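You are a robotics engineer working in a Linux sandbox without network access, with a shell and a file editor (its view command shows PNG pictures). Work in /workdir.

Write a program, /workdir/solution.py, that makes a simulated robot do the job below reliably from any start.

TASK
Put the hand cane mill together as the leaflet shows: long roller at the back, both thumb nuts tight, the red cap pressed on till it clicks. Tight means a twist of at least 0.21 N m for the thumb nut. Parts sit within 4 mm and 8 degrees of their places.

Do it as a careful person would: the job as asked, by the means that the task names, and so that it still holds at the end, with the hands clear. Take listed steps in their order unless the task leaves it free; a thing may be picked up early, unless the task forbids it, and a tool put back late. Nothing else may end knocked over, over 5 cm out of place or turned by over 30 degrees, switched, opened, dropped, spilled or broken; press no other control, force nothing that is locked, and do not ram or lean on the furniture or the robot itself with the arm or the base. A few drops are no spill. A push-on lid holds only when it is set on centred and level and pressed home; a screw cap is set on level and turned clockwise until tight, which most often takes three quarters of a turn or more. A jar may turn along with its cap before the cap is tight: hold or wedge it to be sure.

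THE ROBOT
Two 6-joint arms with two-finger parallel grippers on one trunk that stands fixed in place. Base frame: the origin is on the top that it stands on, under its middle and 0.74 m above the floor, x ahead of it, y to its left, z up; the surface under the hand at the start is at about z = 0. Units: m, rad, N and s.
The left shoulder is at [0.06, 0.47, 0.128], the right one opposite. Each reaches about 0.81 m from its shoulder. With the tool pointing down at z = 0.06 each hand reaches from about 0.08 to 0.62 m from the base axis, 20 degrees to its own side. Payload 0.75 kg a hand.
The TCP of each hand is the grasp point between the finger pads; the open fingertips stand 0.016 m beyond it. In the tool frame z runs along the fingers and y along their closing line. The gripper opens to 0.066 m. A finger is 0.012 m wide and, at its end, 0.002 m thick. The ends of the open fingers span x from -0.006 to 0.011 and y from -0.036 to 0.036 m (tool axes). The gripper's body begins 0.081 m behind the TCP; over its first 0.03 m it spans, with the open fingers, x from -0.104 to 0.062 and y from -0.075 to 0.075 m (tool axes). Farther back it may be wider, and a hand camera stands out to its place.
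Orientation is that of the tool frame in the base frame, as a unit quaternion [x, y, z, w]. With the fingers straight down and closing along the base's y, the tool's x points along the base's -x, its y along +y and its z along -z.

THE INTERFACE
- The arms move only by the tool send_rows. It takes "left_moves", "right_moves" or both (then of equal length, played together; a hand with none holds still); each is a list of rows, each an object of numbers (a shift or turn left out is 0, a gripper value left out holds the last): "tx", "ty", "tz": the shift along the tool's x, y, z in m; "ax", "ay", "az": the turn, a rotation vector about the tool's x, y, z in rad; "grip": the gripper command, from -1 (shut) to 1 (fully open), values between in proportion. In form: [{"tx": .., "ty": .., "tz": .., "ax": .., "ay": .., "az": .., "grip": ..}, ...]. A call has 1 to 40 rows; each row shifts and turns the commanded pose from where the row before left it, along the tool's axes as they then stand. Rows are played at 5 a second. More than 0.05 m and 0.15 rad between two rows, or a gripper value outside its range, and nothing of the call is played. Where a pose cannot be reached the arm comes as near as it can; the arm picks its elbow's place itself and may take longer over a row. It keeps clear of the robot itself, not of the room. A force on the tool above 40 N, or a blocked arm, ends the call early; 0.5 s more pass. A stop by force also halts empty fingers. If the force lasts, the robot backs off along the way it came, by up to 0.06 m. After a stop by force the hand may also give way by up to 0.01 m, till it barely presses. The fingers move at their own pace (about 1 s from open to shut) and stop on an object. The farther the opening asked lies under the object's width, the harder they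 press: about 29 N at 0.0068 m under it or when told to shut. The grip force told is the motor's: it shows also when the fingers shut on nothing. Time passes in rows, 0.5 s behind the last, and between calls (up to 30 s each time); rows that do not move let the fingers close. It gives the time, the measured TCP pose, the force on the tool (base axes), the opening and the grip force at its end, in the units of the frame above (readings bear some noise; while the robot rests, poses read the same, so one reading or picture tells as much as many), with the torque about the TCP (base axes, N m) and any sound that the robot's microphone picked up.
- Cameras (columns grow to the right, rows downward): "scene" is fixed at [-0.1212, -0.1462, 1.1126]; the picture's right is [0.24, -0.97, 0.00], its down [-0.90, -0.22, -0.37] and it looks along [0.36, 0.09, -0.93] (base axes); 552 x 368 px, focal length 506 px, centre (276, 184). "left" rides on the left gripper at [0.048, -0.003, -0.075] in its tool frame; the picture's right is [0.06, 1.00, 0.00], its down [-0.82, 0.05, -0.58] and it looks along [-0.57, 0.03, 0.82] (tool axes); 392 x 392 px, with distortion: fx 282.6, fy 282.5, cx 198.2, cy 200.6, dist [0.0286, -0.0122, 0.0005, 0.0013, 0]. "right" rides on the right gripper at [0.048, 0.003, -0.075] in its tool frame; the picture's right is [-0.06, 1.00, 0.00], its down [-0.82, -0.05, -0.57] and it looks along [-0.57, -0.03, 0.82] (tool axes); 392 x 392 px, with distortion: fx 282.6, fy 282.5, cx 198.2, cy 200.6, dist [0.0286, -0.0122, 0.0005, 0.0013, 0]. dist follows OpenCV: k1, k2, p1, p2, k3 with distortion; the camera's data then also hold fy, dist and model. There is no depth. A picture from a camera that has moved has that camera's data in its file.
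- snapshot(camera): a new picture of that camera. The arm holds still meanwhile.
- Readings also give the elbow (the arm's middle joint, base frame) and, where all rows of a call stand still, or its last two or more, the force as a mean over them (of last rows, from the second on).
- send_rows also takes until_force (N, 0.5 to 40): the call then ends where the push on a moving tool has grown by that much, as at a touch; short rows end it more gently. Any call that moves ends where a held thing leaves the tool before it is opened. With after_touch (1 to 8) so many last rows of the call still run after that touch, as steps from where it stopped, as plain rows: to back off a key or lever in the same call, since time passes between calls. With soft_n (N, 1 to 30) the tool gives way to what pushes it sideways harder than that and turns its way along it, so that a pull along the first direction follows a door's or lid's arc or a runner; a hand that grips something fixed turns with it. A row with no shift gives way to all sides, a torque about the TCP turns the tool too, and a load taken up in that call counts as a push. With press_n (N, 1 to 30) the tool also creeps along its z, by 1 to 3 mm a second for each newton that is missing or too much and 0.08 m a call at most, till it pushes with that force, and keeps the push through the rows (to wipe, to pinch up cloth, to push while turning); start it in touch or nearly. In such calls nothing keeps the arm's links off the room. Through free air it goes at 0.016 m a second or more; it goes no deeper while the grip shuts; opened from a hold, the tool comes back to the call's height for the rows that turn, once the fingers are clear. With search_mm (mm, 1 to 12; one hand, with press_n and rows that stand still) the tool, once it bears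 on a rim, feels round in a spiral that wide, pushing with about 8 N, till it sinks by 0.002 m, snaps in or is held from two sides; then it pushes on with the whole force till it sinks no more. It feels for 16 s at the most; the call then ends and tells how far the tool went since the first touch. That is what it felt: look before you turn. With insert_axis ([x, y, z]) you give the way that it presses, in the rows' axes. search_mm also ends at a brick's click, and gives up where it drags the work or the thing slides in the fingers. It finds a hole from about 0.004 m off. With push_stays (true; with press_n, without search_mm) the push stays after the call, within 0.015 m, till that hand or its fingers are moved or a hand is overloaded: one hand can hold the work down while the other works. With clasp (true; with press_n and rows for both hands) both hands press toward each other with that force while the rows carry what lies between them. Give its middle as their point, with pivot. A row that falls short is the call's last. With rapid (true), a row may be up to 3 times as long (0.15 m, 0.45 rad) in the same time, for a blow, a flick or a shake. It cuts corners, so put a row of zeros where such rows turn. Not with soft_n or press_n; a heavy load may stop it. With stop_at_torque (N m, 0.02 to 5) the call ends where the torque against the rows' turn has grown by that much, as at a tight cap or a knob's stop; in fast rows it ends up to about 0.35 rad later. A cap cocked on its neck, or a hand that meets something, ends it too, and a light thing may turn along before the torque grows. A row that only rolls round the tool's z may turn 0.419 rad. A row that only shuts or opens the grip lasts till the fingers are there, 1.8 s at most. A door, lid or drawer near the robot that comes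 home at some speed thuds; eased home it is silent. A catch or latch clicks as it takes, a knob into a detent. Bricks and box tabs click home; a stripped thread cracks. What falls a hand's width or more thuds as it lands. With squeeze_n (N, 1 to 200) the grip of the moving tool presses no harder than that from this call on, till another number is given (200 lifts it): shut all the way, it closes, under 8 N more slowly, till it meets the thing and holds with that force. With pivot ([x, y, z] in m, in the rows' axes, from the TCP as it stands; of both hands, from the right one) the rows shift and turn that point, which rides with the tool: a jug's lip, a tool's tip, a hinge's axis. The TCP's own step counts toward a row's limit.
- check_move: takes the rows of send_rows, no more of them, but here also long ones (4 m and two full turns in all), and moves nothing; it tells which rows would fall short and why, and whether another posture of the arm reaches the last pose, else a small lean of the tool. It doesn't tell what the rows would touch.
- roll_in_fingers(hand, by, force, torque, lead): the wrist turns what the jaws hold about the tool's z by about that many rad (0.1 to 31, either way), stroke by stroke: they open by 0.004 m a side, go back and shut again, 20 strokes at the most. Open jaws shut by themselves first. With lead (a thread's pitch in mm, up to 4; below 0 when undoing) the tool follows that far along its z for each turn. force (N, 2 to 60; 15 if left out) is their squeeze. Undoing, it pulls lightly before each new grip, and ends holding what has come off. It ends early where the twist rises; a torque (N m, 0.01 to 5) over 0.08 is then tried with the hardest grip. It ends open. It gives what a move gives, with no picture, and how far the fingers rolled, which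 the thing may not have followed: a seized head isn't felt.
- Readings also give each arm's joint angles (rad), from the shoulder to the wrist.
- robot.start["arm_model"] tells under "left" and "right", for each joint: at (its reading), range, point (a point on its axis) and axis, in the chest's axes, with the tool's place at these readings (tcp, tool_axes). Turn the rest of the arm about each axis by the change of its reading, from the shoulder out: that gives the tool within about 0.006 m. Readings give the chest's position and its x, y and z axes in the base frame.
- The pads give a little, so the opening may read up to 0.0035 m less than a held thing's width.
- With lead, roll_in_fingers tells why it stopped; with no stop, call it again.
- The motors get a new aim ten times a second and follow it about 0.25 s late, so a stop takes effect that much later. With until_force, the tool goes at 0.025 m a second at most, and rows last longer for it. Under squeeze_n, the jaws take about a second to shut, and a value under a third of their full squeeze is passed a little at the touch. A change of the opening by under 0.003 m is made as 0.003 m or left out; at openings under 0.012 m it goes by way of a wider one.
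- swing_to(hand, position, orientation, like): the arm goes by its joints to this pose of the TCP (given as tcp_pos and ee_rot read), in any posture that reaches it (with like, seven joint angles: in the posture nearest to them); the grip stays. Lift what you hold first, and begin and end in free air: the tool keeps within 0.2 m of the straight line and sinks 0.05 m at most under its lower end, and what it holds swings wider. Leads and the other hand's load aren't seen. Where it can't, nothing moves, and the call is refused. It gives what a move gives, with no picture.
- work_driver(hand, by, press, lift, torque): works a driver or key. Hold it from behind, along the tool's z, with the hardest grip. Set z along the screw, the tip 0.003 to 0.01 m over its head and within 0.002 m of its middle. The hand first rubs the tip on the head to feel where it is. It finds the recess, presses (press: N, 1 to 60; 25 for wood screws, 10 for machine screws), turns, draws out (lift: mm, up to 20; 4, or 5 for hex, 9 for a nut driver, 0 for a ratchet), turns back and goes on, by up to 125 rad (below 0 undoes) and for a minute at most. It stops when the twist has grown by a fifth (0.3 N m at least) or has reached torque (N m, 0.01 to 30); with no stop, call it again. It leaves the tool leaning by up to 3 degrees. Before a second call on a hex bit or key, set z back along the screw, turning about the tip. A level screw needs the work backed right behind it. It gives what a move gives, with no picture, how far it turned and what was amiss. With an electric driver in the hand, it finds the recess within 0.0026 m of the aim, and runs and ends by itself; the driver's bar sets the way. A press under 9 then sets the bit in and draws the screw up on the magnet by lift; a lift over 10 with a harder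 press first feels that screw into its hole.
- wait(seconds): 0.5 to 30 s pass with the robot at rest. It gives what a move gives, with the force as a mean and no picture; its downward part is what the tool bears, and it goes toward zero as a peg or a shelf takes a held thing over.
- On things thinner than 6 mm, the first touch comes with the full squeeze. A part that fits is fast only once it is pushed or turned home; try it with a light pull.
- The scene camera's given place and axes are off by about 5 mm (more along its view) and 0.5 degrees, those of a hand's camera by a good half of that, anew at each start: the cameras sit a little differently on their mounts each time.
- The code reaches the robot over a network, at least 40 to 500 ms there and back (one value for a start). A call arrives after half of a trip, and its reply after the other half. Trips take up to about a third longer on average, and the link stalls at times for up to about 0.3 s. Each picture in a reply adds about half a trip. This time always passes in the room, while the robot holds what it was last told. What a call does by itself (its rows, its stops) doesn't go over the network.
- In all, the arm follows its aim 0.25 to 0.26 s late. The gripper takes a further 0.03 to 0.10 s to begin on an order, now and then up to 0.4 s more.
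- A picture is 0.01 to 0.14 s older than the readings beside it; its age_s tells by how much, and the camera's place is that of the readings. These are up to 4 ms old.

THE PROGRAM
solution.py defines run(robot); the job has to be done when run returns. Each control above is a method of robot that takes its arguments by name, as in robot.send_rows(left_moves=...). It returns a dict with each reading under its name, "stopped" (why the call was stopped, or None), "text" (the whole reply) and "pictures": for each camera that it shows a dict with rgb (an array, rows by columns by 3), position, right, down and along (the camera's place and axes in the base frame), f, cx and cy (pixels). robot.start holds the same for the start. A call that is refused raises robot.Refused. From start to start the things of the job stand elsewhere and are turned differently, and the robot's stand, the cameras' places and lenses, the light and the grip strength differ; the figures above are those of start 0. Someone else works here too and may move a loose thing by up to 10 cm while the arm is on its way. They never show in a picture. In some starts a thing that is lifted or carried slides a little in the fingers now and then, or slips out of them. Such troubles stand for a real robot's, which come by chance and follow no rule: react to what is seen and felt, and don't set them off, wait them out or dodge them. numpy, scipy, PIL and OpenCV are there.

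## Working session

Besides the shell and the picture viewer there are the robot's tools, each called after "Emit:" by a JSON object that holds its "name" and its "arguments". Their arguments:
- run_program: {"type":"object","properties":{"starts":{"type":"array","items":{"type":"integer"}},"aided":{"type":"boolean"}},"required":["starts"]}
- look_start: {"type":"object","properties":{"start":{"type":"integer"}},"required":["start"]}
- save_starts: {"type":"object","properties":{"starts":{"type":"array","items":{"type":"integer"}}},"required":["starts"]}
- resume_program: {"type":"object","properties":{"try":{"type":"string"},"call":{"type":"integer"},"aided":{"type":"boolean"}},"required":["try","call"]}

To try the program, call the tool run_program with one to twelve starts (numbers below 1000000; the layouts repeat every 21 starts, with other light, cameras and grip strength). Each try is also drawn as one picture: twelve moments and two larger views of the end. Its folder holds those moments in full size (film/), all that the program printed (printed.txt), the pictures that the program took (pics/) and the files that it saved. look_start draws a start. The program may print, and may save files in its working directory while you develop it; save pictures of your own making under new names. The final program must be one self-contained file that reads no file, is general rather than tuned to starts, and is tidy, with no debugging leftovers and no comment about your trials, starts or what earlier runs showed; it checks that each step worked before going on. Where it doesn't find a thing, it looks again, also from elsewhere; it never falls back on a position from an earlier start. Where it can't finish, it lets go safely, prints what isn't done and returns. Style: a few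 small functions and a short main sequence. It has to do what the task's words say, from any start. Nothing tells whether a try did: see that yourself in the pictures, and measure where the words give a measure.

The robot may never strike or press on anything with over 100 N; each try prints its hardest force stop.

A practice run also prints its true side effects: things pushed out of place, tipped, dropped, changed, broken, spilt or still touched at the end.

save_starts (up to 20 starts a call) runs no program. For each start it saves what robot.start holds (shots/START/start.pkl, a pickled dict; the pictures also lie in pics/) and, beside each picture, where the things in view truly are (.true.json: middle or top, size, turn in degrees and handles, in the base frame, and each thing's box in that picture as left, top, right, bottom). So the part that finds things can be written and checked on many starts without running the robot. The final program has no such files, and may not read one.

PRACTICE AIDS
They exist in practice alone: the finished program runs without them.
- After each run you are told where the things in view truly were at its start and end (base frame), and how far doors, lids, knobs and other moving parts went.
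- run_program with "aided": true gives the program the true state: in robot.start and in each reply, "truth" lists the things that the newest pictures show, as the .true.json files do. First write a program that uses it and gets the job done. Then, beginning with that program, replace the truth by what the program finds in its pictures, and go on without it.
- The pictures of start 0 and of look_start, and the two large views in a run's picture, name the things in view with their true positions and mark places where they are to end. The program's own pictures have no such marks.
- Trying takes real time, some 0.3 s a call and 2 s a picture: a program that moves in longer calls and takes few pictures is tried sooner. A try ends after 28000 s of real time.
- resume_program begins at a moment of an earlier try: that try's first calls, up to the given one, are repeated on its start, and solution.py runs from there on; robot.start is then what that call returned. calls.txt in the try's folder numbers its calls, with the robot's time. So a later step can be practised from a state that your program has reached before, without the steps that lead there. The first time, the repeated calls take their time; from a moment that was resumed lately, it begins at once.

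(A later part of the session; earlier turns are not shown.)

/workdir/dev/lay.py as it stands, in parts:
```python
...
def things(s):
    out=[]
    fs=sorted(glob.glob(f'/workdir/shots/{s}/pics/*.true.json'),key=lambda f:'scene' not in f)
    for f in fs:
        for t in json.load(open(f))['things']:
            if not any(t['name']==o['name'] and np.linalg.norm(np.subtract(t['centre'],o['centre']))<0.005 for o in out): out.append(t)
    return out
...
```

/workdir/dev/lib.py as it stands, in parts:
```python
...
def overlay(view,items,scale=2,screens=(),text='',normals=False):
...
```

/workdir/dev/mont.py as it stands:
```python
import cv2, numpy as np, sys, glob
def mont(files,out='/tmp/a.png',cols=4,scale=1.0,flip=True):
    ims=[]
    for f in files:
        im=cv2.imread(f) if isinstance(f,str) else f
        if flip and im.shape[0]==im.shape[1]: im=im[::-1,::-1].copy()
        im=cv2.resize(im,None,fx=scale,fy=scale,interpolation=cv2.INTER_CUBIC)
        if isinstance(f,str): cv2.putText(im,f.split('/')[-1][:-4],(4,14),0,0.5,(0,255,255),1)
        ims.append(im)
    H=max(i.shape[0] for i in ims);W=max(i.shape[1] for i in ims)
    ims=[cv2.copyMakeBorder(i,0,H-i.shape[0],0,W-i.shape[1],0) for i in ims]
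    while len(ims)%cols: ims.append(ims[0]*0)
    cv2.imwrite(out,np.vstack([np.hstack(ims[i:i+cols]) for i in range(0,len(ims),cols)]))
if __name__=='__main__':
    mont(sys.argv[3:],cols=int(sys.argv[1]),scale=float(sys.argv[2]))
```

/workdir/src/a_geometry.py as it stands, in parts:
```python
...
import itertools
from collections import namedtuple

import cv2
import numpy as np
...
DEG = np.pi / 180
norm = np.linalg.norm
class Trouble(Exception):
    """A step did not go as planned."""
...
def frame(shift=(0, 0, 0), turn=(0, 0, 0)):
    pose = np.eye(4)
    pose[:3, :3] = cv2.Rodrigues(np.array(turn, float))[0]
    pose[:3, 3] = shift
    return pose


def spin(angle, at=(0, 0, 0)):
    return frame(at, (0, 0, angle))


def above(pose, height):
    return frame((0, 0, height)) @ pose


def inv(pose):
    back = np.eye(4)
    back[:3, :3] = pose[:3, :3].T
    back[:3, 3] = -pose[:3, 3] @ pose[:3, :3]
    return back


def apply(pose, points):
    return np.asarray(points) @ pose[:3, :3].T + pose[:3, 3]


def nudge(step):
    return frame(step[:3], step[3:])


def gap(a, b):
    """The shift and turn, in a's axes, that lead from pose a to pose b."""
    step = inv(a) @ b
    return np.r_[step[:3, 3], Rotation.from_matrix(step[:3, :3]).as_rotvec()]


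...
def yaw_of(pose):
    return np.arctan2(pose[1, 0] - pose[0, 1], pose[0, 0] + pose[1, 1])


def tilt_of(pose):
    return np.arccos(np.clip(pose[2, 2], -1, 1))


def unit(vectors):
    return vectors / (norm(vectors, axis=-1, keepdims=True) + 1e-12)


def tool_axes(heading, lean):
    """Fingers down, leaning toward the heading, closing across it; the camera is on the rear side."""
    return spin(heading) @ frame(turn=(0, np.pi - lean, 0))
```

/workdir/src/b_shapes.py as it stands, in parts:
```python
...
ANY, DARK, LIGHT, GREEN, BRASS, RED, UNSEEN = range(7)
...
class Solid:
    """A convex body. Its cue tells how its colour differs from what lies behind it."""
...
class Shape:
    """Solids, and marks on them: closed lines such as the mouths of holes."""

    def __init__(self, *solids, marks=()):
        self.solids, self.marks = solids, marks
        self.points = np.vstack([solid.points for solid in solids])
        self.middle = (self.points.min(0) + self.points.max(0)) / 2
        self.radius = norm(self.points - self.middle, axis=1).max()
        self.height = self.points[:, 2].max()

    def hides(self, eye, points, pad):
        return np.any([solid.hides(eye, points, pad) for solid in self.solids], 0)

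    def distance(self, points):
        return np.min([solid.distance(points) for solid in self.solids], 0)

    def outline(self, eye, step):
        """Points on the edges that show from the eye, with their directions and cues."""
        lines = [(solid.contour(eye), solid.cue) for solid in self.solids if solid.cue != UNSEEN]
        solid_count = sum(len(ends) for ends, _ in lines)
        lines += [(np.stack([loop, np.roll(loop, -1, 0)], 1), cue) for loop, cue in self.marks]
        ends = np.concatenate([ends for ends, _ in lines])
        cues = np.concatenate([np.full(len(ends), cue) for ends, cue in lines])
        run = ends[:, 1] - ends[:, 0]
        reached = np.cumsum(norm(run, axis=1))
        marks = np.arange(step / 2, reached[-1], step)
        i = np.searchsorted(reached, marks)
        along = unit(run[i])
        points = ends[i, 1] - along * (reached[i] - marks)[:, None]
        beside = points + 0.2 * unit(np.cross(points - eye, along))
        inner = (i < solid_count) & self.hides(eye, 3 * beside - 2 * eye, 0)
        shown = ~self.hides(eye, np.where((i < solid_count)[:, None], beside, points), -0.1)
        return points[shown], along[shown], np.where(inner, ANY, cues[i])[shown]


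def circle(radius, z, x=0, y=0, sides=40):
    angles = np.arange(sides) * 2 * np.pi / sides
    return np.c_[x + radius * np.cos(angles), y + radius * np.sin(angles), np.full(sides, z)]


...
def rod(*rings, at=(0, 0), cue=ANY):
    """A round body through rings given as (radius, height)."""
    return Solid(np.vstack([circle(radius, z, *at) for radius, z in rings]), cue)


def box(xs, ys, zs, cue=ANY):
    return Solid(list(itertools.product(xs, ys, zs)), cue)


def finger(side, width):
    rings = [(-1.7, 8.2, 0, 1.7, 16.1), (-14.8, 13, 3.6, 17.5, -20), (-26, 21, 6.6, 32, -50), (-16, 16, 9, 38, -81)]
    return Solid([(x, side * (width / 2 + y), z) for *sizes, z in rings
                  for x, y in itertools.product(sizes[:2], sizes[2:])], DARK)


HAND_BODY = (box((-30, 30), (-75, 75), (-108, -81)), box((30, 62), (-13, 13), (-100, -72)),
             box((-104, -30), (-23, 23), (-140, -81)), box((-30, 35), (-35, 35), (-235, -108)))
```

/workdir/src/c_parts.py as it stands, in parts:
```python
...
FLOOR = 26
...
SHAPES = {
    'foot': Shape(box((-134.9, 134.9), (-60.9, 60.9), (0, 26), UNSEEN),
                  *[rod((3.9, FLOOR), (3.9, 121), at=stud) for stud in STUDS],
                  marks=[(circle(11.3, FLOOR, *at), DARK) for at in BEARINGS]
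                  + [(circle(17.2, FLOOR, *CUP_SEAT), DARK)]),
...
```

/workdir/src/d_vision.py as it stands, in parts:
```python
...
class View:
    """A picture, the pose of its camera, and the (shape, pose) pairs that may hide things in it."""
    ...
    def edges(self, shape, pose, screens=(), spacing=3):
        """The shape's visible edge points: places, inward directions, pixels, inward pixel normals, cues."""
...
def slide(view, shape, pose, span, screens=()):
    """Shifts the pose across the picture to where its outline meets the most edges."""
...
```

View /tmp/a.png

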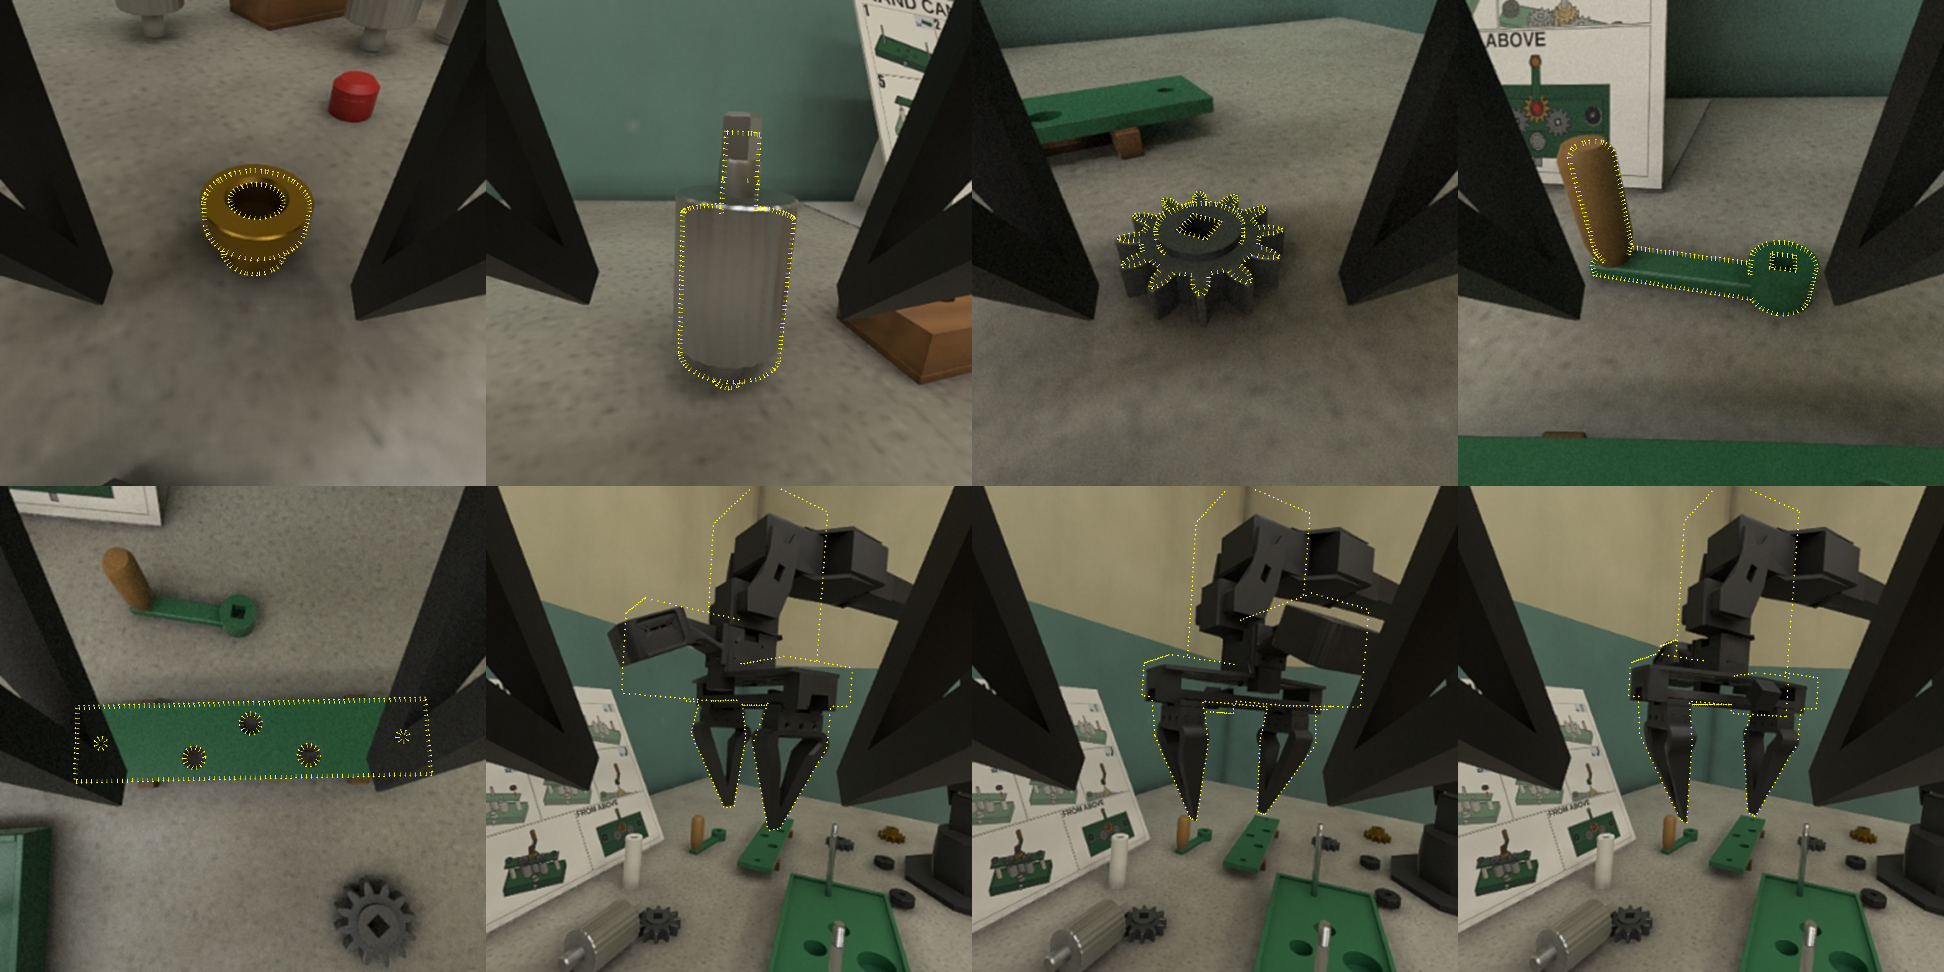

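```bash
cd /workdir/src && python3 - <<'EOF'
import re
s=open('b_shapes.py').read()
s=s.replace('''    """Solids, and marks on them: closed lines such as the mouths of holes."""

    def __init__(self, *solids, marks=()):
        self.solids, self.marks = solids, marks
''','''    """Solids, with marks on them (closed lines such as the mouths of holes) and skins that only give contours."""

    def __init__(self, *solids, marks=(), skins=()):
        self.solids, self.marks = solids, marks
        self.drawn = [solid for solid in (*solids, *skins) if solid.cue != UNSEEN]
''').replace("for solid in self.solids if solid.cue != UNSEEN]\n        solid_count","for solid in self.drawn]\n        solid_count")
s=s.replace("box((-104, -30), (-23, 23), (-140, -81)), box((-30, 35), (-35, 35), (-235, -108)))","box((-114, -30), (-23, 23), (-142, -98)), box((-42, 25), (-35, 35), (-235, -108)))")
open('b_shapes.py','w').write(s)
s=open('c_parts.py').read()
s=s.replace('''(0, 26), UNSEEN),
''','''(0, FLOOR), UNSEEN),
                  *[box((-134.9, 134.9), (y * 56.2, y * 60.9), (FLOOR, 31), UNSEEN) for y in (-1, 1)],
                  *[box((x * 130.2, x * 134.9), (-60.9, 60.9), (FLOOR, 31), UNSEEN) for x in (-1, 1)],
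''').replace('''                  marks=[(circle(11.3''','''                  skins=[box((-134.9, 134.9), (-60.9, 60.9), (0, 31), GREEN)],
                  marks=[(circle(11.3''')
open('c_parts.py','w').write(s)
EOF
cat > e_arm.py <<'EOF'


# ---------------------------------------------------------------- arms

LINKS = np.array([[0, 0, 0], [60, 0, 300], [0, 0, 300], [0, 0, 0], [0, 0, 0], [0, 0, 200]])
AXES = np.eye(3)[[2, 1, 1, 2, 1, 2]]
LOWEST = np.array([-2.9, -1.7, 0.42, -2.9, 0.3, -2.9])
HIGHEST = np.array([2.9, 1.15, 2.95, 2.9, 2.14, 2.9])
MOUNTS = {'left': nudge([47.5, -2.9, -75.3, -0.490, -0.4615, 1.4597]),
          'right': nudge([47.6, 3.1, -75.3, -0.4686, -0.4977, 1.5747])}
OPEN = 66


class Arm:
    """One arm. Its poses are true ones; the offsets of its joint readings and their friction are allowed for."""

    def __init__(self, robot, side):
        self.robot, self.side = robot, side
        self.shoulder = np.array([60, 470 if side == 'left' else -470, 128])
        self.mount, self.zero, self.drift = MOUNTS[side], np.zeros(6), np.zeros(6)
        self.read(robot.start)
        self.aim = self.forward(self.angles)
        self.way = np.ones(6)
        self.held = self.grasp = None

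    def chain(self, angles):
        """The frames of the six joints, and of the tool."""
        poses = [frame(self.shoulder)]
        for angle, axis, link in zip(angles, AXES, LINKS):
            poses.append(poses[-1] @ frame(turn=axis * angle))
            poses[-1][:3, 3] += poses[-1][:3, :3] @ link
        return poses

    def forward(self, angles):
        return self.chain(angles)[-1]

    def solve(self, pose):
        """Joint angles for a tool pose, elbow up; None beyond the arm's length."""
        wrist = pose[:3, 3] - LINKS[5, 2] * pose[:3, 2] - self.shoulder
        upper, fore, kink = norm(LINKS[1]), LINKS[2, 2], np.arctan2(LINKS[1, 0], LINKS[1, 2])
        cosine = (wrist @ wrist - upper ** 2 - fore ** 2) / (2 * upper * fore)
        if abs(cosine) > 1:
            return None
        bend, waist = np.arccos(cosine), np.arctan2(wrist[1], wrist[0])
        lift = np.arctan2(norm(wrist[:2]), wrist[2]) - np.arctan2(fore * np.sin(bend), upper + fore * cosine) - kink
        rest = inv(spin(waist) @ frame(turn=(0, lift + bend + kink, 0))) @ pose
        return np.array([waist, lift, bend + kink, np.arctan2(rest[1, 2], rest[0, 2]), tilt_of(rest),
                         np.arctan2(rest[2, 1], -rest[2, 0])])

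    def reaches(self, pose):
        angles = self.solve(pose)
        return angles is not None and ((angles > LOWEST) & (angles < HIGHEST)).all()

    @property
    def joints(self):
        return self.angles + self.zero

    @property
    def pose(self):
        return self.forward(self.joints)

    def read(self, reply):
        pose = frame(np.array(reply[self.side + '_tcp_pos']) * 1000,
                     Rotation.from_quat(reply[self.side + '_ee_rot']).as_rotvec())
        self.angles = self.solve(pose)
        self.width = reply[self.side + '_grip_width'] * 1000
        self.reply = reply

    def lag(self, angles, way):
        """How far each joint's aim must lead the joint to move it the given way, against weight and friction."""
        poses = self.chain(angles)
        elbow, wrist, tool = (apply(inv(poses[1]), poses[k][:3, 3])[0] / 1000 for k in (2, 3, 6))
        load = 0.9 * elbow + wrist + 0.5 * tool
        sag = np.array([0, -23 * load, -16 * (wrist + 0.5 * tool - 1.5 * elbow), 0, -20 * (tool - wrist), 0])
        friction = np.array([2.3, 4 + 12 * abs(load), 8, 4, 4.5, 3])
        return (sag + way * friction) / 1000 + self.drift

    def send(self, aims, **options):
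        """Plays rows through the given aims of the tool. False if the robot stopped short."""
        rows = []
        for aim in aims:
            step = gap(self.aim, aim) * [.001, .001, .001, 1, 1, 1]
            rows.append(dict(zip(('tx', 'ty', 'tz', 'ax', 'ay', 'az'), map(float, step))))
            self.aim = aim
        for first in range(0, len(rows), 40):
            self.read(self.robot.send_rows(**{self.side + '_moves': rows[first:first + 40]}, **options))
            if self.reply['stopped'] or 'out of reach' in self.reply['text']:
                self.resume()
                return False
        return True

    def resume(self):
        """Takes up the aim anew after the robot has moved it."""
        self.aim, self.drift = self.forward(self.angles), np.zeros(6)

    def follow(self, path, pace=30, free=True):
        """Moves through joint angles at about pace mm a row. In free air it learns from where it ends."""
        here, lead, aims = self.joints, self.solve(self.aim) - self.angles, []
        moved = np.zeros(6, bool)
        for there in path:
            change = there - here
            rows = int(max(norm(gap(self.forward(here), self.forward(there))[:3]) / pace,
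                           abs(change).sum() / (0.004 * pace))) + 1
            moved |= abs(change) > 4e-4
            self.way = np.where(abs(change) > 4e-4, np.sign(change), self.way)
            for k in range(1, rows + 1):
                angles = here + change * k / rows - self.zero
                aims.append(self.forward(angles + np.where(moved, self.lag(angles, self.way), lead)))
            here = there
        done = self.send(aims)
        if done and free:
            self.drift += moved * (self.solve(self.aim) - self.angles - self.lag(self.angles, self.way))
        return done

    def line(self, goal, start=None):
        """Joint angles along the straight way to a pose."""
        start = self.pose if start is None else start
        step = gap(start, goal)
        count = int(max(norm(step[:3]) / 15, norm(step[3:]) / 0.1)) + 1
        path = [self.solve(start @ nudge(step * k / count)) for k in range(1, count + 1)]
        if any(angles is None for angles in path):
            raise Trouble('a pose is out of reach')
        return path

    def move(self, goal, pace=8, free=True):
        return self.follow(self.line(goal), pace, free)

    def grip(self, width, **options):
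        row = {'grip': float(np.clip(2 * width / OPEN - 1, -1, 1))}
        self.read(self.robot.send_rows(**{self.side + '_moves': [row]}, **options))

    def fingers(self):
        return Shape(finger(1, self.width), finger(-1, self.width))

    def look(self):
        picture = self.robot.snapshot(camera=self.side)['pictures'][self.side]
        return View(picture, self.pose @ self.mount, [(self.fingers(), self.pose)])
EOF
cat > /workdir/solution.py <<'EOF'
import sys; sys.path.insert(0,'/workdir/dev')
from lib import *
def settle(a,goal,mode,log,n=5):
    errs=[]
    for i in range(n):
        e=gap(goal,a.pose); errs.append(e)
        if mode=='full' or norm(e[3:])>0.015: a.move(goal,3)
        else:
            q=a.joints; J=np.stack([gap(a.forward(q),a.forward(q+1e-4*d))[:3]/1e-4 for d in np.eye(6)[:3]],1)
            dq=np.r_[np.linalg.solve(J,gap(a.pose,goal)[:3]),0,0,0]
            a.follow([q+dq*(1 if mode=='pos' else 0.7)],3)
    errs.append(gap(goal,a.pose)); q=a.joints
    if mode=='full': a.move(above(a.pose,-4),1.5)
    else:
        J=np.stack([gap(a.forward(q),a.forward(q+1e-4*d))[:3]/1e-4 for d in np.eye(6)[:3]],1)
        a.follow([q+np.r_[np.linalg.solve(J,gap(a.pose,above(a.pose,-4))[:3]),0,0,0]],1.5)
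    errs.append(gap(above(a.forward(q),-4),a.pose))
    log.append((mode,np.array(errs)))
def run(robot):
    rng=np.random.default_rng(1); log=[]
    L,R=Arm(robot,'left'),Arm(robot,'right')
    R.follow([R.solve(frame((250,-550,300))@tool_axes(-.3,0))])
    for k in range(10):
      lean=rng.choice([0,.5]); r=rng.uniform(300,500)+lean*200; az=rng.uniform(-1.2,-.9)
      g=frame((60+r*np.cos(az),470+r*np.sin(az),170))@tool_axes(az,lean)
      for mode in ('full','pos','pos7'):
        L.follow([L.solve(above(g,40)@nudge(rng.normal(size=6)*[10,10,0,.1,.1,.1]))]); L.move(above(g,30)); L.move(above(g,8),4); L.move(g,2)
        settle(L,g,mode,log)
    pickle.dump(log,open('data.pkl','wb'))
    for mode in ('full','pos','pos7'):
        E=np.array([e for m,e in log if m==mode]); print(mode); print(np.sqrt((E**2).mean(0))*[1,1,1,1000,1000,1000])
EOF
```

```text
(no output)
```

Emit:
{"name": "run_program", "arguments": {"starts": [2]}}

```text
start 2: the program ran to its end; ended at 548 s after 302 calls; force stops 0; side effects: none; picture: runs/010_start2/film.png
truly, at the start (base frame, m): mill foot middle [0.266, 0.056, 0.061], turned -94.0 degrees; bush middle [0.398, -0.049, 0.011], turned -22.0 degrees; long roller middle [0.47, 0.342, 0.07], turned 164.0 degrees; drive gear middle [0.277, -0.279, 0.012], turned 80.0 degrees; bush middle [0.287, 0.333, 0.011], turned -63.0 degrees; short roller middle [0.554, 0.37, 0.052], turned 95.0 degrees; gear middle [0.033, -0.114, 0.008], turned 13.0 degrees; bush middle [0.173, 0.396, 0.011], turned -124.0 degrees; short roller middle [0.219, 0.252, 0.052], turned -6.0 degrees; gear middle [0.257, -0.467, 0.008], turned -113.0 degrees; spacer middle [0.139, 0.164, 0.034], turned 12.0 degrees; spacer middle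 [0.236, 0.304, 0.034], turned 5.0 degrees; strainer cup middle [0.427, 0.075, 0.015], turned 86.0 degrees; bearing plate middle [0.391, -0.329, 0.018], turned -94.0 degrees; crank middle [0.249, -0.343, 0.032], turned 176.0 degrees; thumb nut middle [0.349, -0.157, 0.008], turned -8.0 degrees
truly, at the end (base frame, m): mill foot middle [0.266, 0.056, 0.061], turned -94.0 degrees; bush middle [0.398, -0.049, 0.011], turned -22.0 degrees; long roller middle [0.47, 0.342, 0.07], turned 164.0 degrees; drive gear middle [0.277, -0.279, 0.012], turned 80.0 degrees; bush middle [0.287, 0.333, 0.011], turned -63.0 degrees; short roller middle [0.554, 0.37, 0.052], turned 95.0 degrees; gear middle [0.033, -0.114, 0.008], turned 13.0 degrees; bush middle [0.173, 0.396, 0.011], turned -124.0 degrees; short roller middle [0.219, 0.252, 0.052], turned -6.0 degrees; gear middle [0.257, -0.467, 0.008], turned -113.0 degrees; spacer middle [0.139, 0.164, 0.034], turned 12.0 degrees; spacer middle [0.236, 0.304, 0.034], turned 5.0 degrees; strainer cup middle [0.427, 0.075, 0.015], turned 86.0 degrees; bearing plate middle [0.391, -0.329, 0.018], turned -94.0 degrees; crank middle [0.249, -0.343, 0.032], turned 176.0 degrees; thumb nut middle [0.349, -0.157, 0.008], turned -8.0 degrees
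full
[[0.91 1.06 1.23 4.35 2.49 4.32]
 [0.78 1.05 1.75 5.14 3.79 2.53]
 [0.9  0.85 1.45 3.29 4.89 3.56]
 [0.7  1.08 0.76 4.23 3.06 2.57]
 [1.04 1.02 1.1  5.06 5.73 3.02]
 [1.37 1.08 1.5  4.23 6.25 2.74]
 [1.09 0.51 1.09 2.49 4.91 2.69]]
pos
[[ 0.47  1.08  1.29  4.35  3.68  5.88]
 [ 0.74  0.67  1.3   5.39  5.05  8.79]
 [ 0.81  0.7   1.13  4.37  5.03  6.65]
 [ 0.69  0.36  0.92  4.7   3.44  8.3 ]
 [ 0.88  0.59  1.32  5.84  4.65  8.34]
 [ 0.93  0.72  1.54  4.98  6.69  7.54]
 [ 1.97  0.37  2.18  1.41 14.36  2.61]]
pos7
[[ 0.8   1.02  1.59  4.16  4.34  4.66]
 [ 0.76  0.77  1.21  6.84  3.17  5.34]
 [ 0.88  0.78  1.38  6.39  7.69  6.2 ]
 [ 0.83  0.55  1.13  4.83  5.09  3.96]
 [ 1.01  0.5   1.11  4.79  3.91  4.36]
 [ 1.14  0.49  0.99  5.64  4.65  5.55]
 [ 1.05  0.42  1.49  2.83 12.38  1.58]]
```

```bash
cd /workdir/src && python3 - <<'EOF'
s=open('b_shapes.py').read()
s=s.replace('''        self.height = self.points[:, 2].max()
''','''        self.height = self.points[:, 2].max()

    @cached_property
    def cloud(self):
        """Points along all edges, a few millimetres apart."""
        points = np.vstack([np.linspace(a, b, int(norm(b - a) / 4) + 2)
                            for solid in self.solids for a, b in solid.edges[:, :2]])
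        return points[np.unique(np.round(points / 3), axis=0, return_index=True)[1]]
''')
s=s.replace('''def finger(side, width):
    rings = [(-1.7, 8.2, 0, 1.7, 16.1), (-14.8, 13, 3.6, 17.5, -20), (-26, 21, 6.6, 32, -50), (-16, 16, 9, 38, -81)]
    return Solid([(x, side * (width / 2 + y), z) for *sizes, z in rings
                  for x, y in itertools.product(sizes[:2], sizes[2:])], DARK)
''','''FINGER = [(-1.7, 8.2, -0.06, 1.65, 16.1), (-14.8, 15.4, 3.6, 17.6, -20), (-26, 21, 6.6, 32, -50), (-16, 16, 9, 38, -81)]


def fingers(width, sections=FINGER):
    """Both fingers, from their cross-sections: the spans in x and y at each z."""
    return [Solid([(x, side * (width / 2 + y), z) for *spans, z in sections
                   for x, y in itertools.product(spans[:2], spans[2:])], DARK) for side in (-1, 1)]
''')
s+='''UPPER_ARM = Shape(box((-25, 30), (-35, 35), (60, 330)), box((-25, 90), (-45, 45), (265, 335)))
FOREARM = Shape(box((-28, 28), (-40, 40), (0, 320)))


@lru_cache
def hand(width):
    return Shape(*fingers(width), *HAND_BODY)


def clearance(movers, obstacles):
    """The least distance between two sets of (shape, pose), up to 30; the table counts too."""
    least = 30
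    for shape, pose in movers:
        corners, back = apply(pose, shape.points), inv(pose)
        least = min(least, corners[:, 2].min() + 8)
        for other, place in obstacles:
            if shape.distance(apply(back @ place, other.middle[None]))[0] < other.radius + least:
                least = min(least, shape.distance(apply(back @ place, other.cloud)).min(),
                            other.distance(apply(inv(place), corners)).min())
    return least
'''
open('b_shapes.py','w').write(s)
s=open('a_geometry.py').read()
s=s.replace("from collections import namedtuple\n","from collections import namedtuple\nfrom functools import cached_property, lru_cache\n")
open('a_geometry.py','w').write(s)
s=open('e_arm.py').read()
s=s.replace('''    def fingers(self):
        return Shape(finger(1, self.width), finger(-1, self.width))

''','''    def bodies(self, angles, width=None, grasp=None, shape=None):
        """The arm's links and its load as (shape, pose)."""
        poses = self.chain(angles)
        parts = [(hand(round(width or self.width)), poses[6]), (UPPER_ARM, poses[2] @ frame(-LINKS[1])),
                 (FOREARM, poses[3] @ frame(-LINKS[2]))]
        return parts + [(self.held.shape, poses[6] @ self.grasp)] if self.held else parts

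''').replace("[(self.fingers(), self.pose)]","[(Shape(*fingers(self.width)), self.pose)]").replace("width=None, grasp=None, shape=None","width=None")
s=s.replace("self.drift += moved * (","self.drift += 0.7 * moved * (")
open('e_arm.py','w').write(s)
EOF
cat > f_bench.py <<'EOF'


# ---------------------------------------------------------------- the bench: what stands where, and moving over it

FIXTURES = [(Shape(rod((60, 0), (60, 75)), rod((35, 75), (35, 600))), frame()),
            *[(Shape(rod((105, 0), (105, 12)), rod((70, 12), (70, 150))), frame((60, y, 0))) for y in (-470, 470)]]


class Thing:
    def __init__(self, name, pose):
        self.name, self.shape, self.pose, self.fitted = name, SHAPES[name], pose, False

    @property
    def middle(self):
        return apply(self.pose, self.shape.middle)


class Bench:
    def __init__(self, robot):
        self.robot = robot
        self.arms = [Arm(robot, 'left'), Arm(robot, 'right')]
        self.things, self.foot = [], None

    def other(self, arm):
        return self.arms[arm is self.arms[0]]

    def standing(self, *omit):
        """All things that no hand holds, as (shape, pose)."""
        omit += tuple(arm.held for arm in self.arms)
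        return [(thing.shape, thing.pose) for thing in self.things if thing not in omit]

    def obstacles(self, arm, *omit):
        other = self.other(arm)
        return self.standing(*omit) + FIXTURES + other.bodies(other.joints)

    def room(self, arm, path, obstacles):
        """The least clearance on the way from where the arm is through a list of joint angles."""
        least = 30
        for a, b in zip([arm.joints, *path], path):
            for angles in np.linspace(a, b, int(abs(b - a) @ [30, 30, 20, 10, 10, 5]) + 2)[1:]:
                least = min(least, clearance(arm.bodies(angles), obstacles))
        return least

    def travel(self, arm, goal):
        """Takes the tool to a pose in free air, over whatever is in the way."""
        if not arm.reaches(goal):
            raise Trouble('a pose is out of reach')
        obstacles, end = self.obstacles(arm), arm.solve(goal)
        needed = min(20, *(clearance(arm.bodies(angles), obstacles) - 2 for angles in (arm.joints, end)))
        routes = [[end]] + [[raised(arm, arm.pose, z), raised(arm, goal, z), end] for z in (130, 190, 250, 320, 400)]
        for route in routes:
            if self.room(arm, route, obstacles) >= needed:
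                if not arm.follow(route, 25 if arm.held else 35):
                    raise Trouble('the arm was stopped on its way: %s' % arm.reply['stopped'])
                return
        raise Trouble('no free way for the %s arm' % arm.side)

    def park(self, arm):
        side = np.sign(arm.shoulder[1])
        self.travel(arm, frame((270, 540 * side, 310)) @ tool_axes(0.3 * side, 0))


def raised(arm, pose, z):
    """Joint angles that hold the tool at height z or more over a pose, drawn in as far as its reach asks."""
    pose = above(pose, max(0, z - pose[2, 3]))
    inward = unit((arm.shoulder - pose[:3, 3]) * [1, 1, 0])
    for pull in range(0, 300, 15):
        if arm.reaches(frame(pull * inward) @ pose):
            return arm.solve(frame(pull * inward) @ pose)
    return arm.solve(frame(arm.shoulder + [0, 0, z - 128] - 300 * inward) @ tool_axes(np.arctan2(*-inward[1::-1]), 0.3))


def bearing(arm, point):
    return np.arctan2(point[1] - arm.shoulder[1], point[0] - arm.shoulder[0])


def viewpoint(arm, target, distance, heading, slant):
    """The tool pose from which the hand's camera sees the target in the middle, looking slant off the vertical."""
    pose = tool_axes(heading, slant - 35 * DEG)
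    camera = pose @ arm.mount
    return frame(target - distance * camera[:3, 2] - camera[:3, 3]) @ pose


# ---------------------------------------------------------------- calibration

def calibrate_camera(arm):
    """Finds where the camera sits on the hand, from the fingertips in its picture."""
    view = arm.look()
    view.screens = []
    tips = Shape(*fingers(arm.width, FINGER[:2]))
    found = fit([view], tips, arm.pose, [3, 3, 4, .004, .004, .004], view.camera, spans=(30, 15, 6, 3, 2, 2))
    arm.mount = inv(found.pose) @ view.camera
    return found.quality


def calibrate_joints(bench):
    """Finds the offsets of the joint readings, and the foot's place, from several views of the foot."""
    foot, sights = bench.foot, []
    for arm in bench.arms:
        guess = foot.pose
        for distance, aside, slant in ((330, 0, .45), (270, .8, .6), (300, -.8, .35), (290, 0, 1.0), (380, -.5, .9),
                                       (270, -1.4, .6), (290, 1.4, .5), (400, .5, .8)):
            middle = apply(foot.pose, (0, 0, FLOOR))
            goal = viewpoint(arm, middle, distance, bearing(arm, middle) + aside, slant)
            if not arm.reaches(goal) or clearance(arm.bodies(arm.solve(goal)), bench.obstacles(arm)) < 25:
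                continue
            bench.travel(arm, goal)
            view = arm.look()
            found = fit([view], foot.shape, guess, [15, 15, 15, .05, .05, .08], start=slide(view, foot.shape, guess, 40),
                        spans=(12, 8, 5, 3, 2, 2))
            if found.quality > 0.45:
                sights.append((arm, arm.angles, inv(view.camera) @ found.pose))
        bench.park(arm)

    def misfit(values):
        place, zeros = spin(values[2], (*values[:2], 0)), dict(zip(bench.arms, values[3:].reshape(2, 6)))
        errors = [gap(place, arm.forward(angles + zeros[arm]) @ arm.mount @ seen) / [.6, .6, 1, .004, .004, .003]
                  for arm, angles, seen in sights]
        return np.concatenate([*errors, values[3:] / 0.04])

    values = least_squares(misfit, np.r_[foot.pose[:2, 3], yaw_of(foot.pose), np.zeros(12)], loss='soft_l1',
                           x_scale='jac').x
    foot.pose = spin(values[2], (*values[:2], 0))
    for arm, zero in zip(bench.arms, values[3:].reshape(2, 6)):
        arm.zero = zero
    return values, misfit(values)[:-12].reshape(-1, 6) * [.6, .6, 1, 4, 4, 3]
EOF
cat >> ../dev/lib.py <<'EOF'
NAMES={'mill foot':'foot','strainer cup':'cup','bearing plate':'plate','thumb nut':'nut','crank cap':'cap'}
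def truth_pose(t):
    n=NAMES.get(t['name'],t['name'])
    if n not in SHAPES: return n,None
    c=np.array(t['centre'])*1000; sh=SHAPES[n]; R=spin(t['yaw']*DEG)
    mid={'foot':np.array([0,-8,60.5])}.get(n,sh.middle)
    if t['tilt']>45: R=R@frame(turn=(0,np.pi/2,0))
    T=frame(c-R[:3,:3]@mid)@R
    if t['tilt']<5 and abs(T[2,3])<1.5: T[2,3]=0
    return n,T
def truth_things(bench,truth):
    for t in (truth['things'] if isinstance(truth,dict) else truth):
        n,T=truth_pose(t)
        if T is not None and not any(o.name==n and norm(o.pose[:3,3]-T[:3,3])<15 for o in bench.things):
            bench.things.append(Thing(n,T))
            if n=='foot': bench.foot=bench.things[-1]
DBG={'n':0,'on':False,'calls':0}
def name_of(shape): return next((k for k,v in SHAPES.items() if v is shape),'?')
def dbg(view,items,text,screens=()):
    if not DBG['on']: return
    os.makedirs('dbg',exist_ok=True); DBG['n']+=1
    cv2.imwrite(f"dbg/{DBG['n']:04d}.jpg",overlay(view,items,2,screens,f"{DBG['n']} c{DBG['calls']} {text}"))
_fit=fit
def fit(views,shape,guess,sigma,*a,**k):
    r=_fit(views,shape,guess,sigma,*a,**k)
    if DBG['on']:
        dbg(views[-1],[(shape,r.pose)],f'{name_of(shape)} q{r.quality:.2f} n{r.count}',k.get('screens',()))
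        log(f"   #{DBG['n']} fit {name_of(shape)} q{r.quality:.2f} n{r.count} d",r.pose[:3,3]-guess[:3,3],gap(guess,r.pose)[3:]/DEG)
    return r
def log(*a):
    with open('log.txt','a') as f: print(f"c{DBG['calls']}",*a,file=f)
class Spy:
    def __init__(s,robot): s.r=robot; s.start=robot.start; s.Refused=robot.Refused; DBG['on']=True
    def __getattr__(s,name):
        def call(**k):
            r=getattr(s.r,name)(**k); DBG['calls']+=1
            with open('calls.pkl','ab') as f: pickle.dump((name,k,{a:b for a,b in r.items() if a!='pictures'}),f)
            extra=[l for l in r['text'].split('\n') if not l.startswith(('left_','right_','time_s','chest','left joints','right joints'))]
            if extra and name!='snapshot': log('   ROBOT',name,' / '.join(extra)[:600])
            return r
        return call
EOF
cat > /workdir/solution.py <<'EOF'
import sys; sys.path.insert(0,'/workdir/dev')
from lib import *
def run(robot):
    robot=Spy(robot); b=Bench(robot); truth_things(b,robot.start['truth'])
    true=b.foot.pose.copy()
    for a in b.arms:
        m=a.mount; q=calibrate_camera(a); print(a.side,round(q,2),gap(m,a.mount)*[1,1,1,1e3,1e3,1e3])
    for a in b.arms: b.park(a)
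    v,e=calibrate_joints(b)
    print(gap(true,b.foot.pose),v[3:]/DEG); print(e)
EOF
```

```text
(no output)
```

Emit:
{"name": "run_program", "arguments": {"starts": [2], "aided": true}}

```text
start 2: the program ran to its end; ended at 45 s after 14 calls; force stops 0; side effects: none; picture: runs/011_start2/film.png
truly, at the start (base frame, m): mill foot middle [0.266, 0.056, 0.061], turned -94.0 degrees; bush middle [0.398, -0.049, 0.011], turned -22.0 degrees; long roller middle [0.47, 0.342, 0.07], turned 164.0 degrees; drive gear middle [0.277, -0.279, 0.012], turned 80.0 degrees; bush middle [0.287, 0.333, 0.011], turned -63.0 degrees; short roller middle [0.554, 0.37, 0.052], turned 95.0 degrees; gear middle [0.033, -0.114, 0.008], turned 13.0 degrees; bush middle [0.173, 0.396, 0.011], turned -124.0 degrees; short roller middle [0.219, 0.252, 0.052], turned -6.0 degrees; gear middle [0.257, -0.467, 0.008], turned -113.0 degrees; spacer middle [0.139, 0.164, 0.034], turned 12.0 degrees; spacer middle [0.236, 0.304, 0.034], turned 5.0 degrees; strainer cup middle [0.427, 0.075, 0.015], turned 86.0 degrees; bearing plate middle [0.391, -0.329, 0.018], turned -94.0 degrees; crank middle [0.249, -0.343, 0.032], turned 176.0 degrees; thumb nut middle [0.349, -0.157, 0.008], turned -8.0 degrees
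truly, at the end (base frame, m): mill foot middle [0.266, 0.056, 0.061], turned -94.0 degrees; bush middle [0.398, -0.049, 0.011], turned -22.0 degrees; long roller middle [0.47, 0.342, 0.07], turned 164.0 degrees; drive gear middle [0.277, -0.279, 0.012], turned 80.0 degrees; bush middle [0.287, 0.333, 0.011], turned -63.0 degrees; short roller middle [0.554, 0.37, 0.052], turned 95.0 degrees; gear middle [0.033, -0.114, 0.008], turned 13.0 degrees; bush middle [0.173, 0.396, 0.011], turned -124.0 degrees; short roller middle [0.219, 0.252, 0.052], turned -6.0 degrees; gear middle [0.257, -0.467, 0.008], turned -113.0 degrees; spacer middle [0.139, 0.164, 0.034], turned 12.0 degrees; spacer middle [0.236, 0.304, 0.034], turned 5.0 degrees; strainer cup middle [0.427, 0.075, 0.015], turned 86.0 degrees; bearing plate middle [0.391, -0.329, 0.018], turned -94.0 degrees; crank middle [0.249, -0.343, 0.032], turned 176.0 degrees; thumb nut middle [0.349, -0.157, 0.008], turned -8.0 degrees
left 0.75 [ 0.95  2.76 -2.72 -1.06  0.29 -4.06]
right 0.76 [ 0.27 -0.41 -0.87  0.88 -2.64  3.39]
[-0.51  0.95  0.    0.    0.    0.01] [ 2.25  0.26 -0.21 -3.54  2.34  0.9   0.25  0.46  0.06 -1.01 -0.75 -0.4 ]
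[[ 0.3  -0.17 -0.88  6.17 -2.35 -1.6 ]
 [-0.22  0.17  1.   -1.29  7.96  2.03]
 [ 0.12  0.07 -0.42  0.38 -1.21  0.91]
 [-0.19 -0.07  0.61  2.51 -1.69 -1.23]]
```

```bash
cd /workdir/src && python3 - <<'EOF'
s=open('b_shapes.py').read()
s=s.replace("UPPER_ARM = Shape(box((-25, 30), (-35, 35), (60, 330))","UPPER_ARM = Shape(box((-25, 30), (-35, 35), (130, 330))")
open('b_shapes.py','w').write(s)
s=open('f_bench.py').read()
a=s.index("        guess = foot.pose\n"); b=s.index("            view = arm.look()\n            found = fit([view], foot.shape")
s=s[:a]+'''        guess = foot.pose
        for goal in varied_viewpoints(bench, arm, apply(foot.pose, (0, 0, FLOOR)), 6):
            bench.travel(arm, goal)
'''+s[b:]
s=s.replace('''def calibrate_joints(bench):''','''def varied_viewpoints(bench, arm, target, count):
    """Free poses for looking at a point, with joint angles as unlike each other as can be."""
    goals = [viewpoint(arm, target, distance, bearing(arm, target) + aside, slant) for distance, aside, slant in
             itertools.product((220, 280, 340), (0, -.6, .6, -1.3, 1.3), (.6, .3, .9))]
    goals = [goal for goal in goals if arm.reaches(goal) and goal[2, 3] > 150
             and clearance(arm.bodies(arm.solve(goal)), bench.obstacles(arm)) > 25]
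    angles, chosen = np.array([arm.solve(goal) for goal in goals]) * [2, 1, 1, 1, 1, .3], [0]
    while len(chosen) < min(count, len(goals)):
        chosen.append(norm(angles[:, None] - angles[chosen], axis=2).min(1).argmax())
    return [goals[i] for i in sorted(chosen, key=lambda i: angles[i, 5])]


def calibrate_joints(bench):''')
open('f_bench.py','w').write(s)
EOF
```

```text
(no output)
```

Emit:
{"name": "run_program", "arguments": {"starts": [2], "aided": true}}

```text
start 2: the program ran to its end; ended at 97 s after 30 calls; force stops 0; side effects: none; picture: runs/012_start2/film.png
truly, at the start (base frame, m): mill foot middle [0.266, 0.056, 0.061], turned -94.0 degrees; bush middle [0.398, -0.049, 0.011], turned -22.0 degrees; long roller middle [0.47, 0.342, 0.07], turned 164.0 degrees; drive gear middle [0.277, -0.279, 0.012], turned 80.0 degrees; bush middle [0.287, 0.333, 0.011], turned -63.0 degrees; short roller middle [0.554, 0.37, 0.052], turned 95.0 degrees; gear middle [0.033, -0.114, 0.008], turned 13.0 degrees; bush middle [0.173, 0.396, 0.011], turned -124.0 degrees; short roller middle [0.219, 0.252, 0.052], turned -6.0 degrees; gear middle [0.257, -0.467, 0.008], turned -113.0 degrees; spacer middle [0.139, 0.164, 0.034], turned 12.0 degrees; spacer middle [0.236, 0.304, 0.034], turned 5.0 degrees; strainer cup middle [0.427, 0.075, 0.015], turned 86.0 degrees; bearing plate middle [0.391, -0.329, 0.018], turned -94.0 degrees; crank middle [0.249, -0.343, 0.032], turned 176.0 degrees; thumb nut middle [0.349, -0.157, 0.008], turned -8.0 degrees
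truly, at the end (base frame, m): mill foot middle [0.266, 0.056, 0.061], turned -94.0 degrees; bush middle [0.398, -0.049, 0.011], turned -22.0 degrees; long roller middle [0.47, 0.342, 0.07], turned 164.0 degrees; drive gear middle [0.277, -0.279, 0.012], turned 80.0 degrees; bush middle [0.287, 0.333, 0.011], turned -63.0 degrees; short roller middle [0.554, 0.37, 0.052], turned 95.0 degrees; gear middle [0.033, -0.114, 0.008], turned 13.0 degrees; bush middle [0.173, 0.396, 0.011], turned -124.0 degrees; short roller middle [0.219, 0.252, 0.052], turned -6.0 degrees; gear middle [0.257, -0.467, 0.008], turned -113.0 degrees; spacer middle [0.139, 0.164, 0.034], turned 12.0 degrees; spacer middle [0.236, 0.304, 0.034], turned 5.0 degrees; strainer cup middle [0.427, 0.075, 0.015], turned 86.0 degrees; bearing plate middle [0.391, -0.329, 0.018], turned -94.0 degrees; crank middle [0.249, -0.343, 0.032], turned 176.0 degrees; thumb nut middle [0.349, -0.157, 0.008], turned -8.0 degrees
left 0.75 [ 0.95  2.76 -2.72 -1.05  0.31 -4.07]
right 0.76 [ 0.27 -0.41 -0.87  0.88 -2.64  3.39]
[ 0.01 -1.99  0.    0.    0.    0.01] [ 1.78  0.2   0.08 -3.58  2.04  0.48  0.62  0.04  0.46 -1.17 -0.81 -0.22]
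[[ 0.26  1.68 -3.75 16.43 23.3   2.72]
 [-0.35 -0.48  0.48  3.71 14.87  0.35]
 [-0.67  0.64 -0.3   4.07  8.02  1.65]
 [ 0.11 -0.55  0.25  3.72  1.16 -0.4 ]
 [ 0.63 -1.27  0.3  -3.59 -0.14 -5.1 ]
 [ 0.25  0.4   1.96  3.42 -1.35  0.52]
 [-0.    0.59  1.95  4.13 -3.7   0.46]
 [-0.28 -0.72  0.32 -0.08 -1.02 -0.02]
 [ 0.47  0.03  0.5   4.85 -2.95 -1.54]
 [ 0.09 -0.65 -0.5  -2.91 -2.58 -0.54]
 [-0.21  0.22 -0.1   1.47 -0.47 -1.29]
 [-0.3   0.26 -0.64 -0.83 -2.9   1.48]]
```

```bash
cd /workdir && cat > dev/d.sh <<'EOF'
#!/bin/bash
# usage: d.sh run cols scale n1 n2 ...  (a-b ranges allowed)
cd /workdir; python3 - "$@" <<'PY'
import sys,glob,cv2; sys.path.insert(0,'dev')
from mont import mont
r=sorted(glob.glob(f'runs/{sys.argv[1]}*'))[-1]; ns=[]
for a in sys.argv[4:]:
    p=a.split('-'); ns+=range(int(p[0]),int(p[-1])+1)
ims=[cv2.imread(f'{r}/dbg/{n:04d}.jpg') for n in ns]
mont([i for i in ims if i is not None],cols=int(sys.argv[2]),scale=float(sys.argv[3]),flip=False)
PY
EOF
chmod +x dev/d.sh; cat runs/012*/log.txt; dev/d.sh 012 4 0.5 3-14
```

```text
c1    #1 fit ? q0.75 n237 d [-0.77 -0.96 -3.87] [-0.12  0.07  0.2 ]
c2    #2 fit ? q0.76 n233 d [ 0.9  -0.1  -0.44] [-0.01 -0.05 -0.25]
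c6    #3 fit foot q0.84 n360 d [16.7  -8.9   0.03] [4.81 1.1  1.33]
c8    #4 fit foot q0.92 n381 d [  2.31 -24.34  20.05] [ 3.58 -1.45 -1.75]
c10    #5 fit foot q0.80 n487 d [12.66 -8.29  6.39] [ 4.47  0.27 -0.88]
c12    #6 fit foot q0.94 n443 d [ 9.02  5.73 -8.23] [ 3.77  2.17 -0.69]
c14    #7 fit foot q0.94 n452 d [17.54 -8.02  1.98] [ 4.15  0.06 -0.6 ]
c16    #8 fit foot q0.93 n433 d [ 10.9    4.9  -14.42] [ 3.67  2.3  -0.11]
c19    #9 fit foot q0.82 n399 d [-3.54 -0.37  9.21] [-0.76  0.26  0.59]
c21    #10 fit foot q0.92 n451 d [-5.02 -0.3   4.91] [-1.15  0.21  0.29]
c23    #11 fit foot q0.92 n445 d [-2.29  1.45  6.49] [-0.89  0.34 -0.1 ]
c25    #12 fit foot q0.83 n586 d [-4.5  -1.7   1.39] [-1.37 -0.1  -0.08]
c27    #13 fit foot q0.82 n456 d [-1.98 -1.71  0.68] [-1.16  0.02 -0.33]
c29    #14 fit foot q0.91 n380 d [-5.02 -3.21 -0.67] [-1.23 -0.33  0.26]
```

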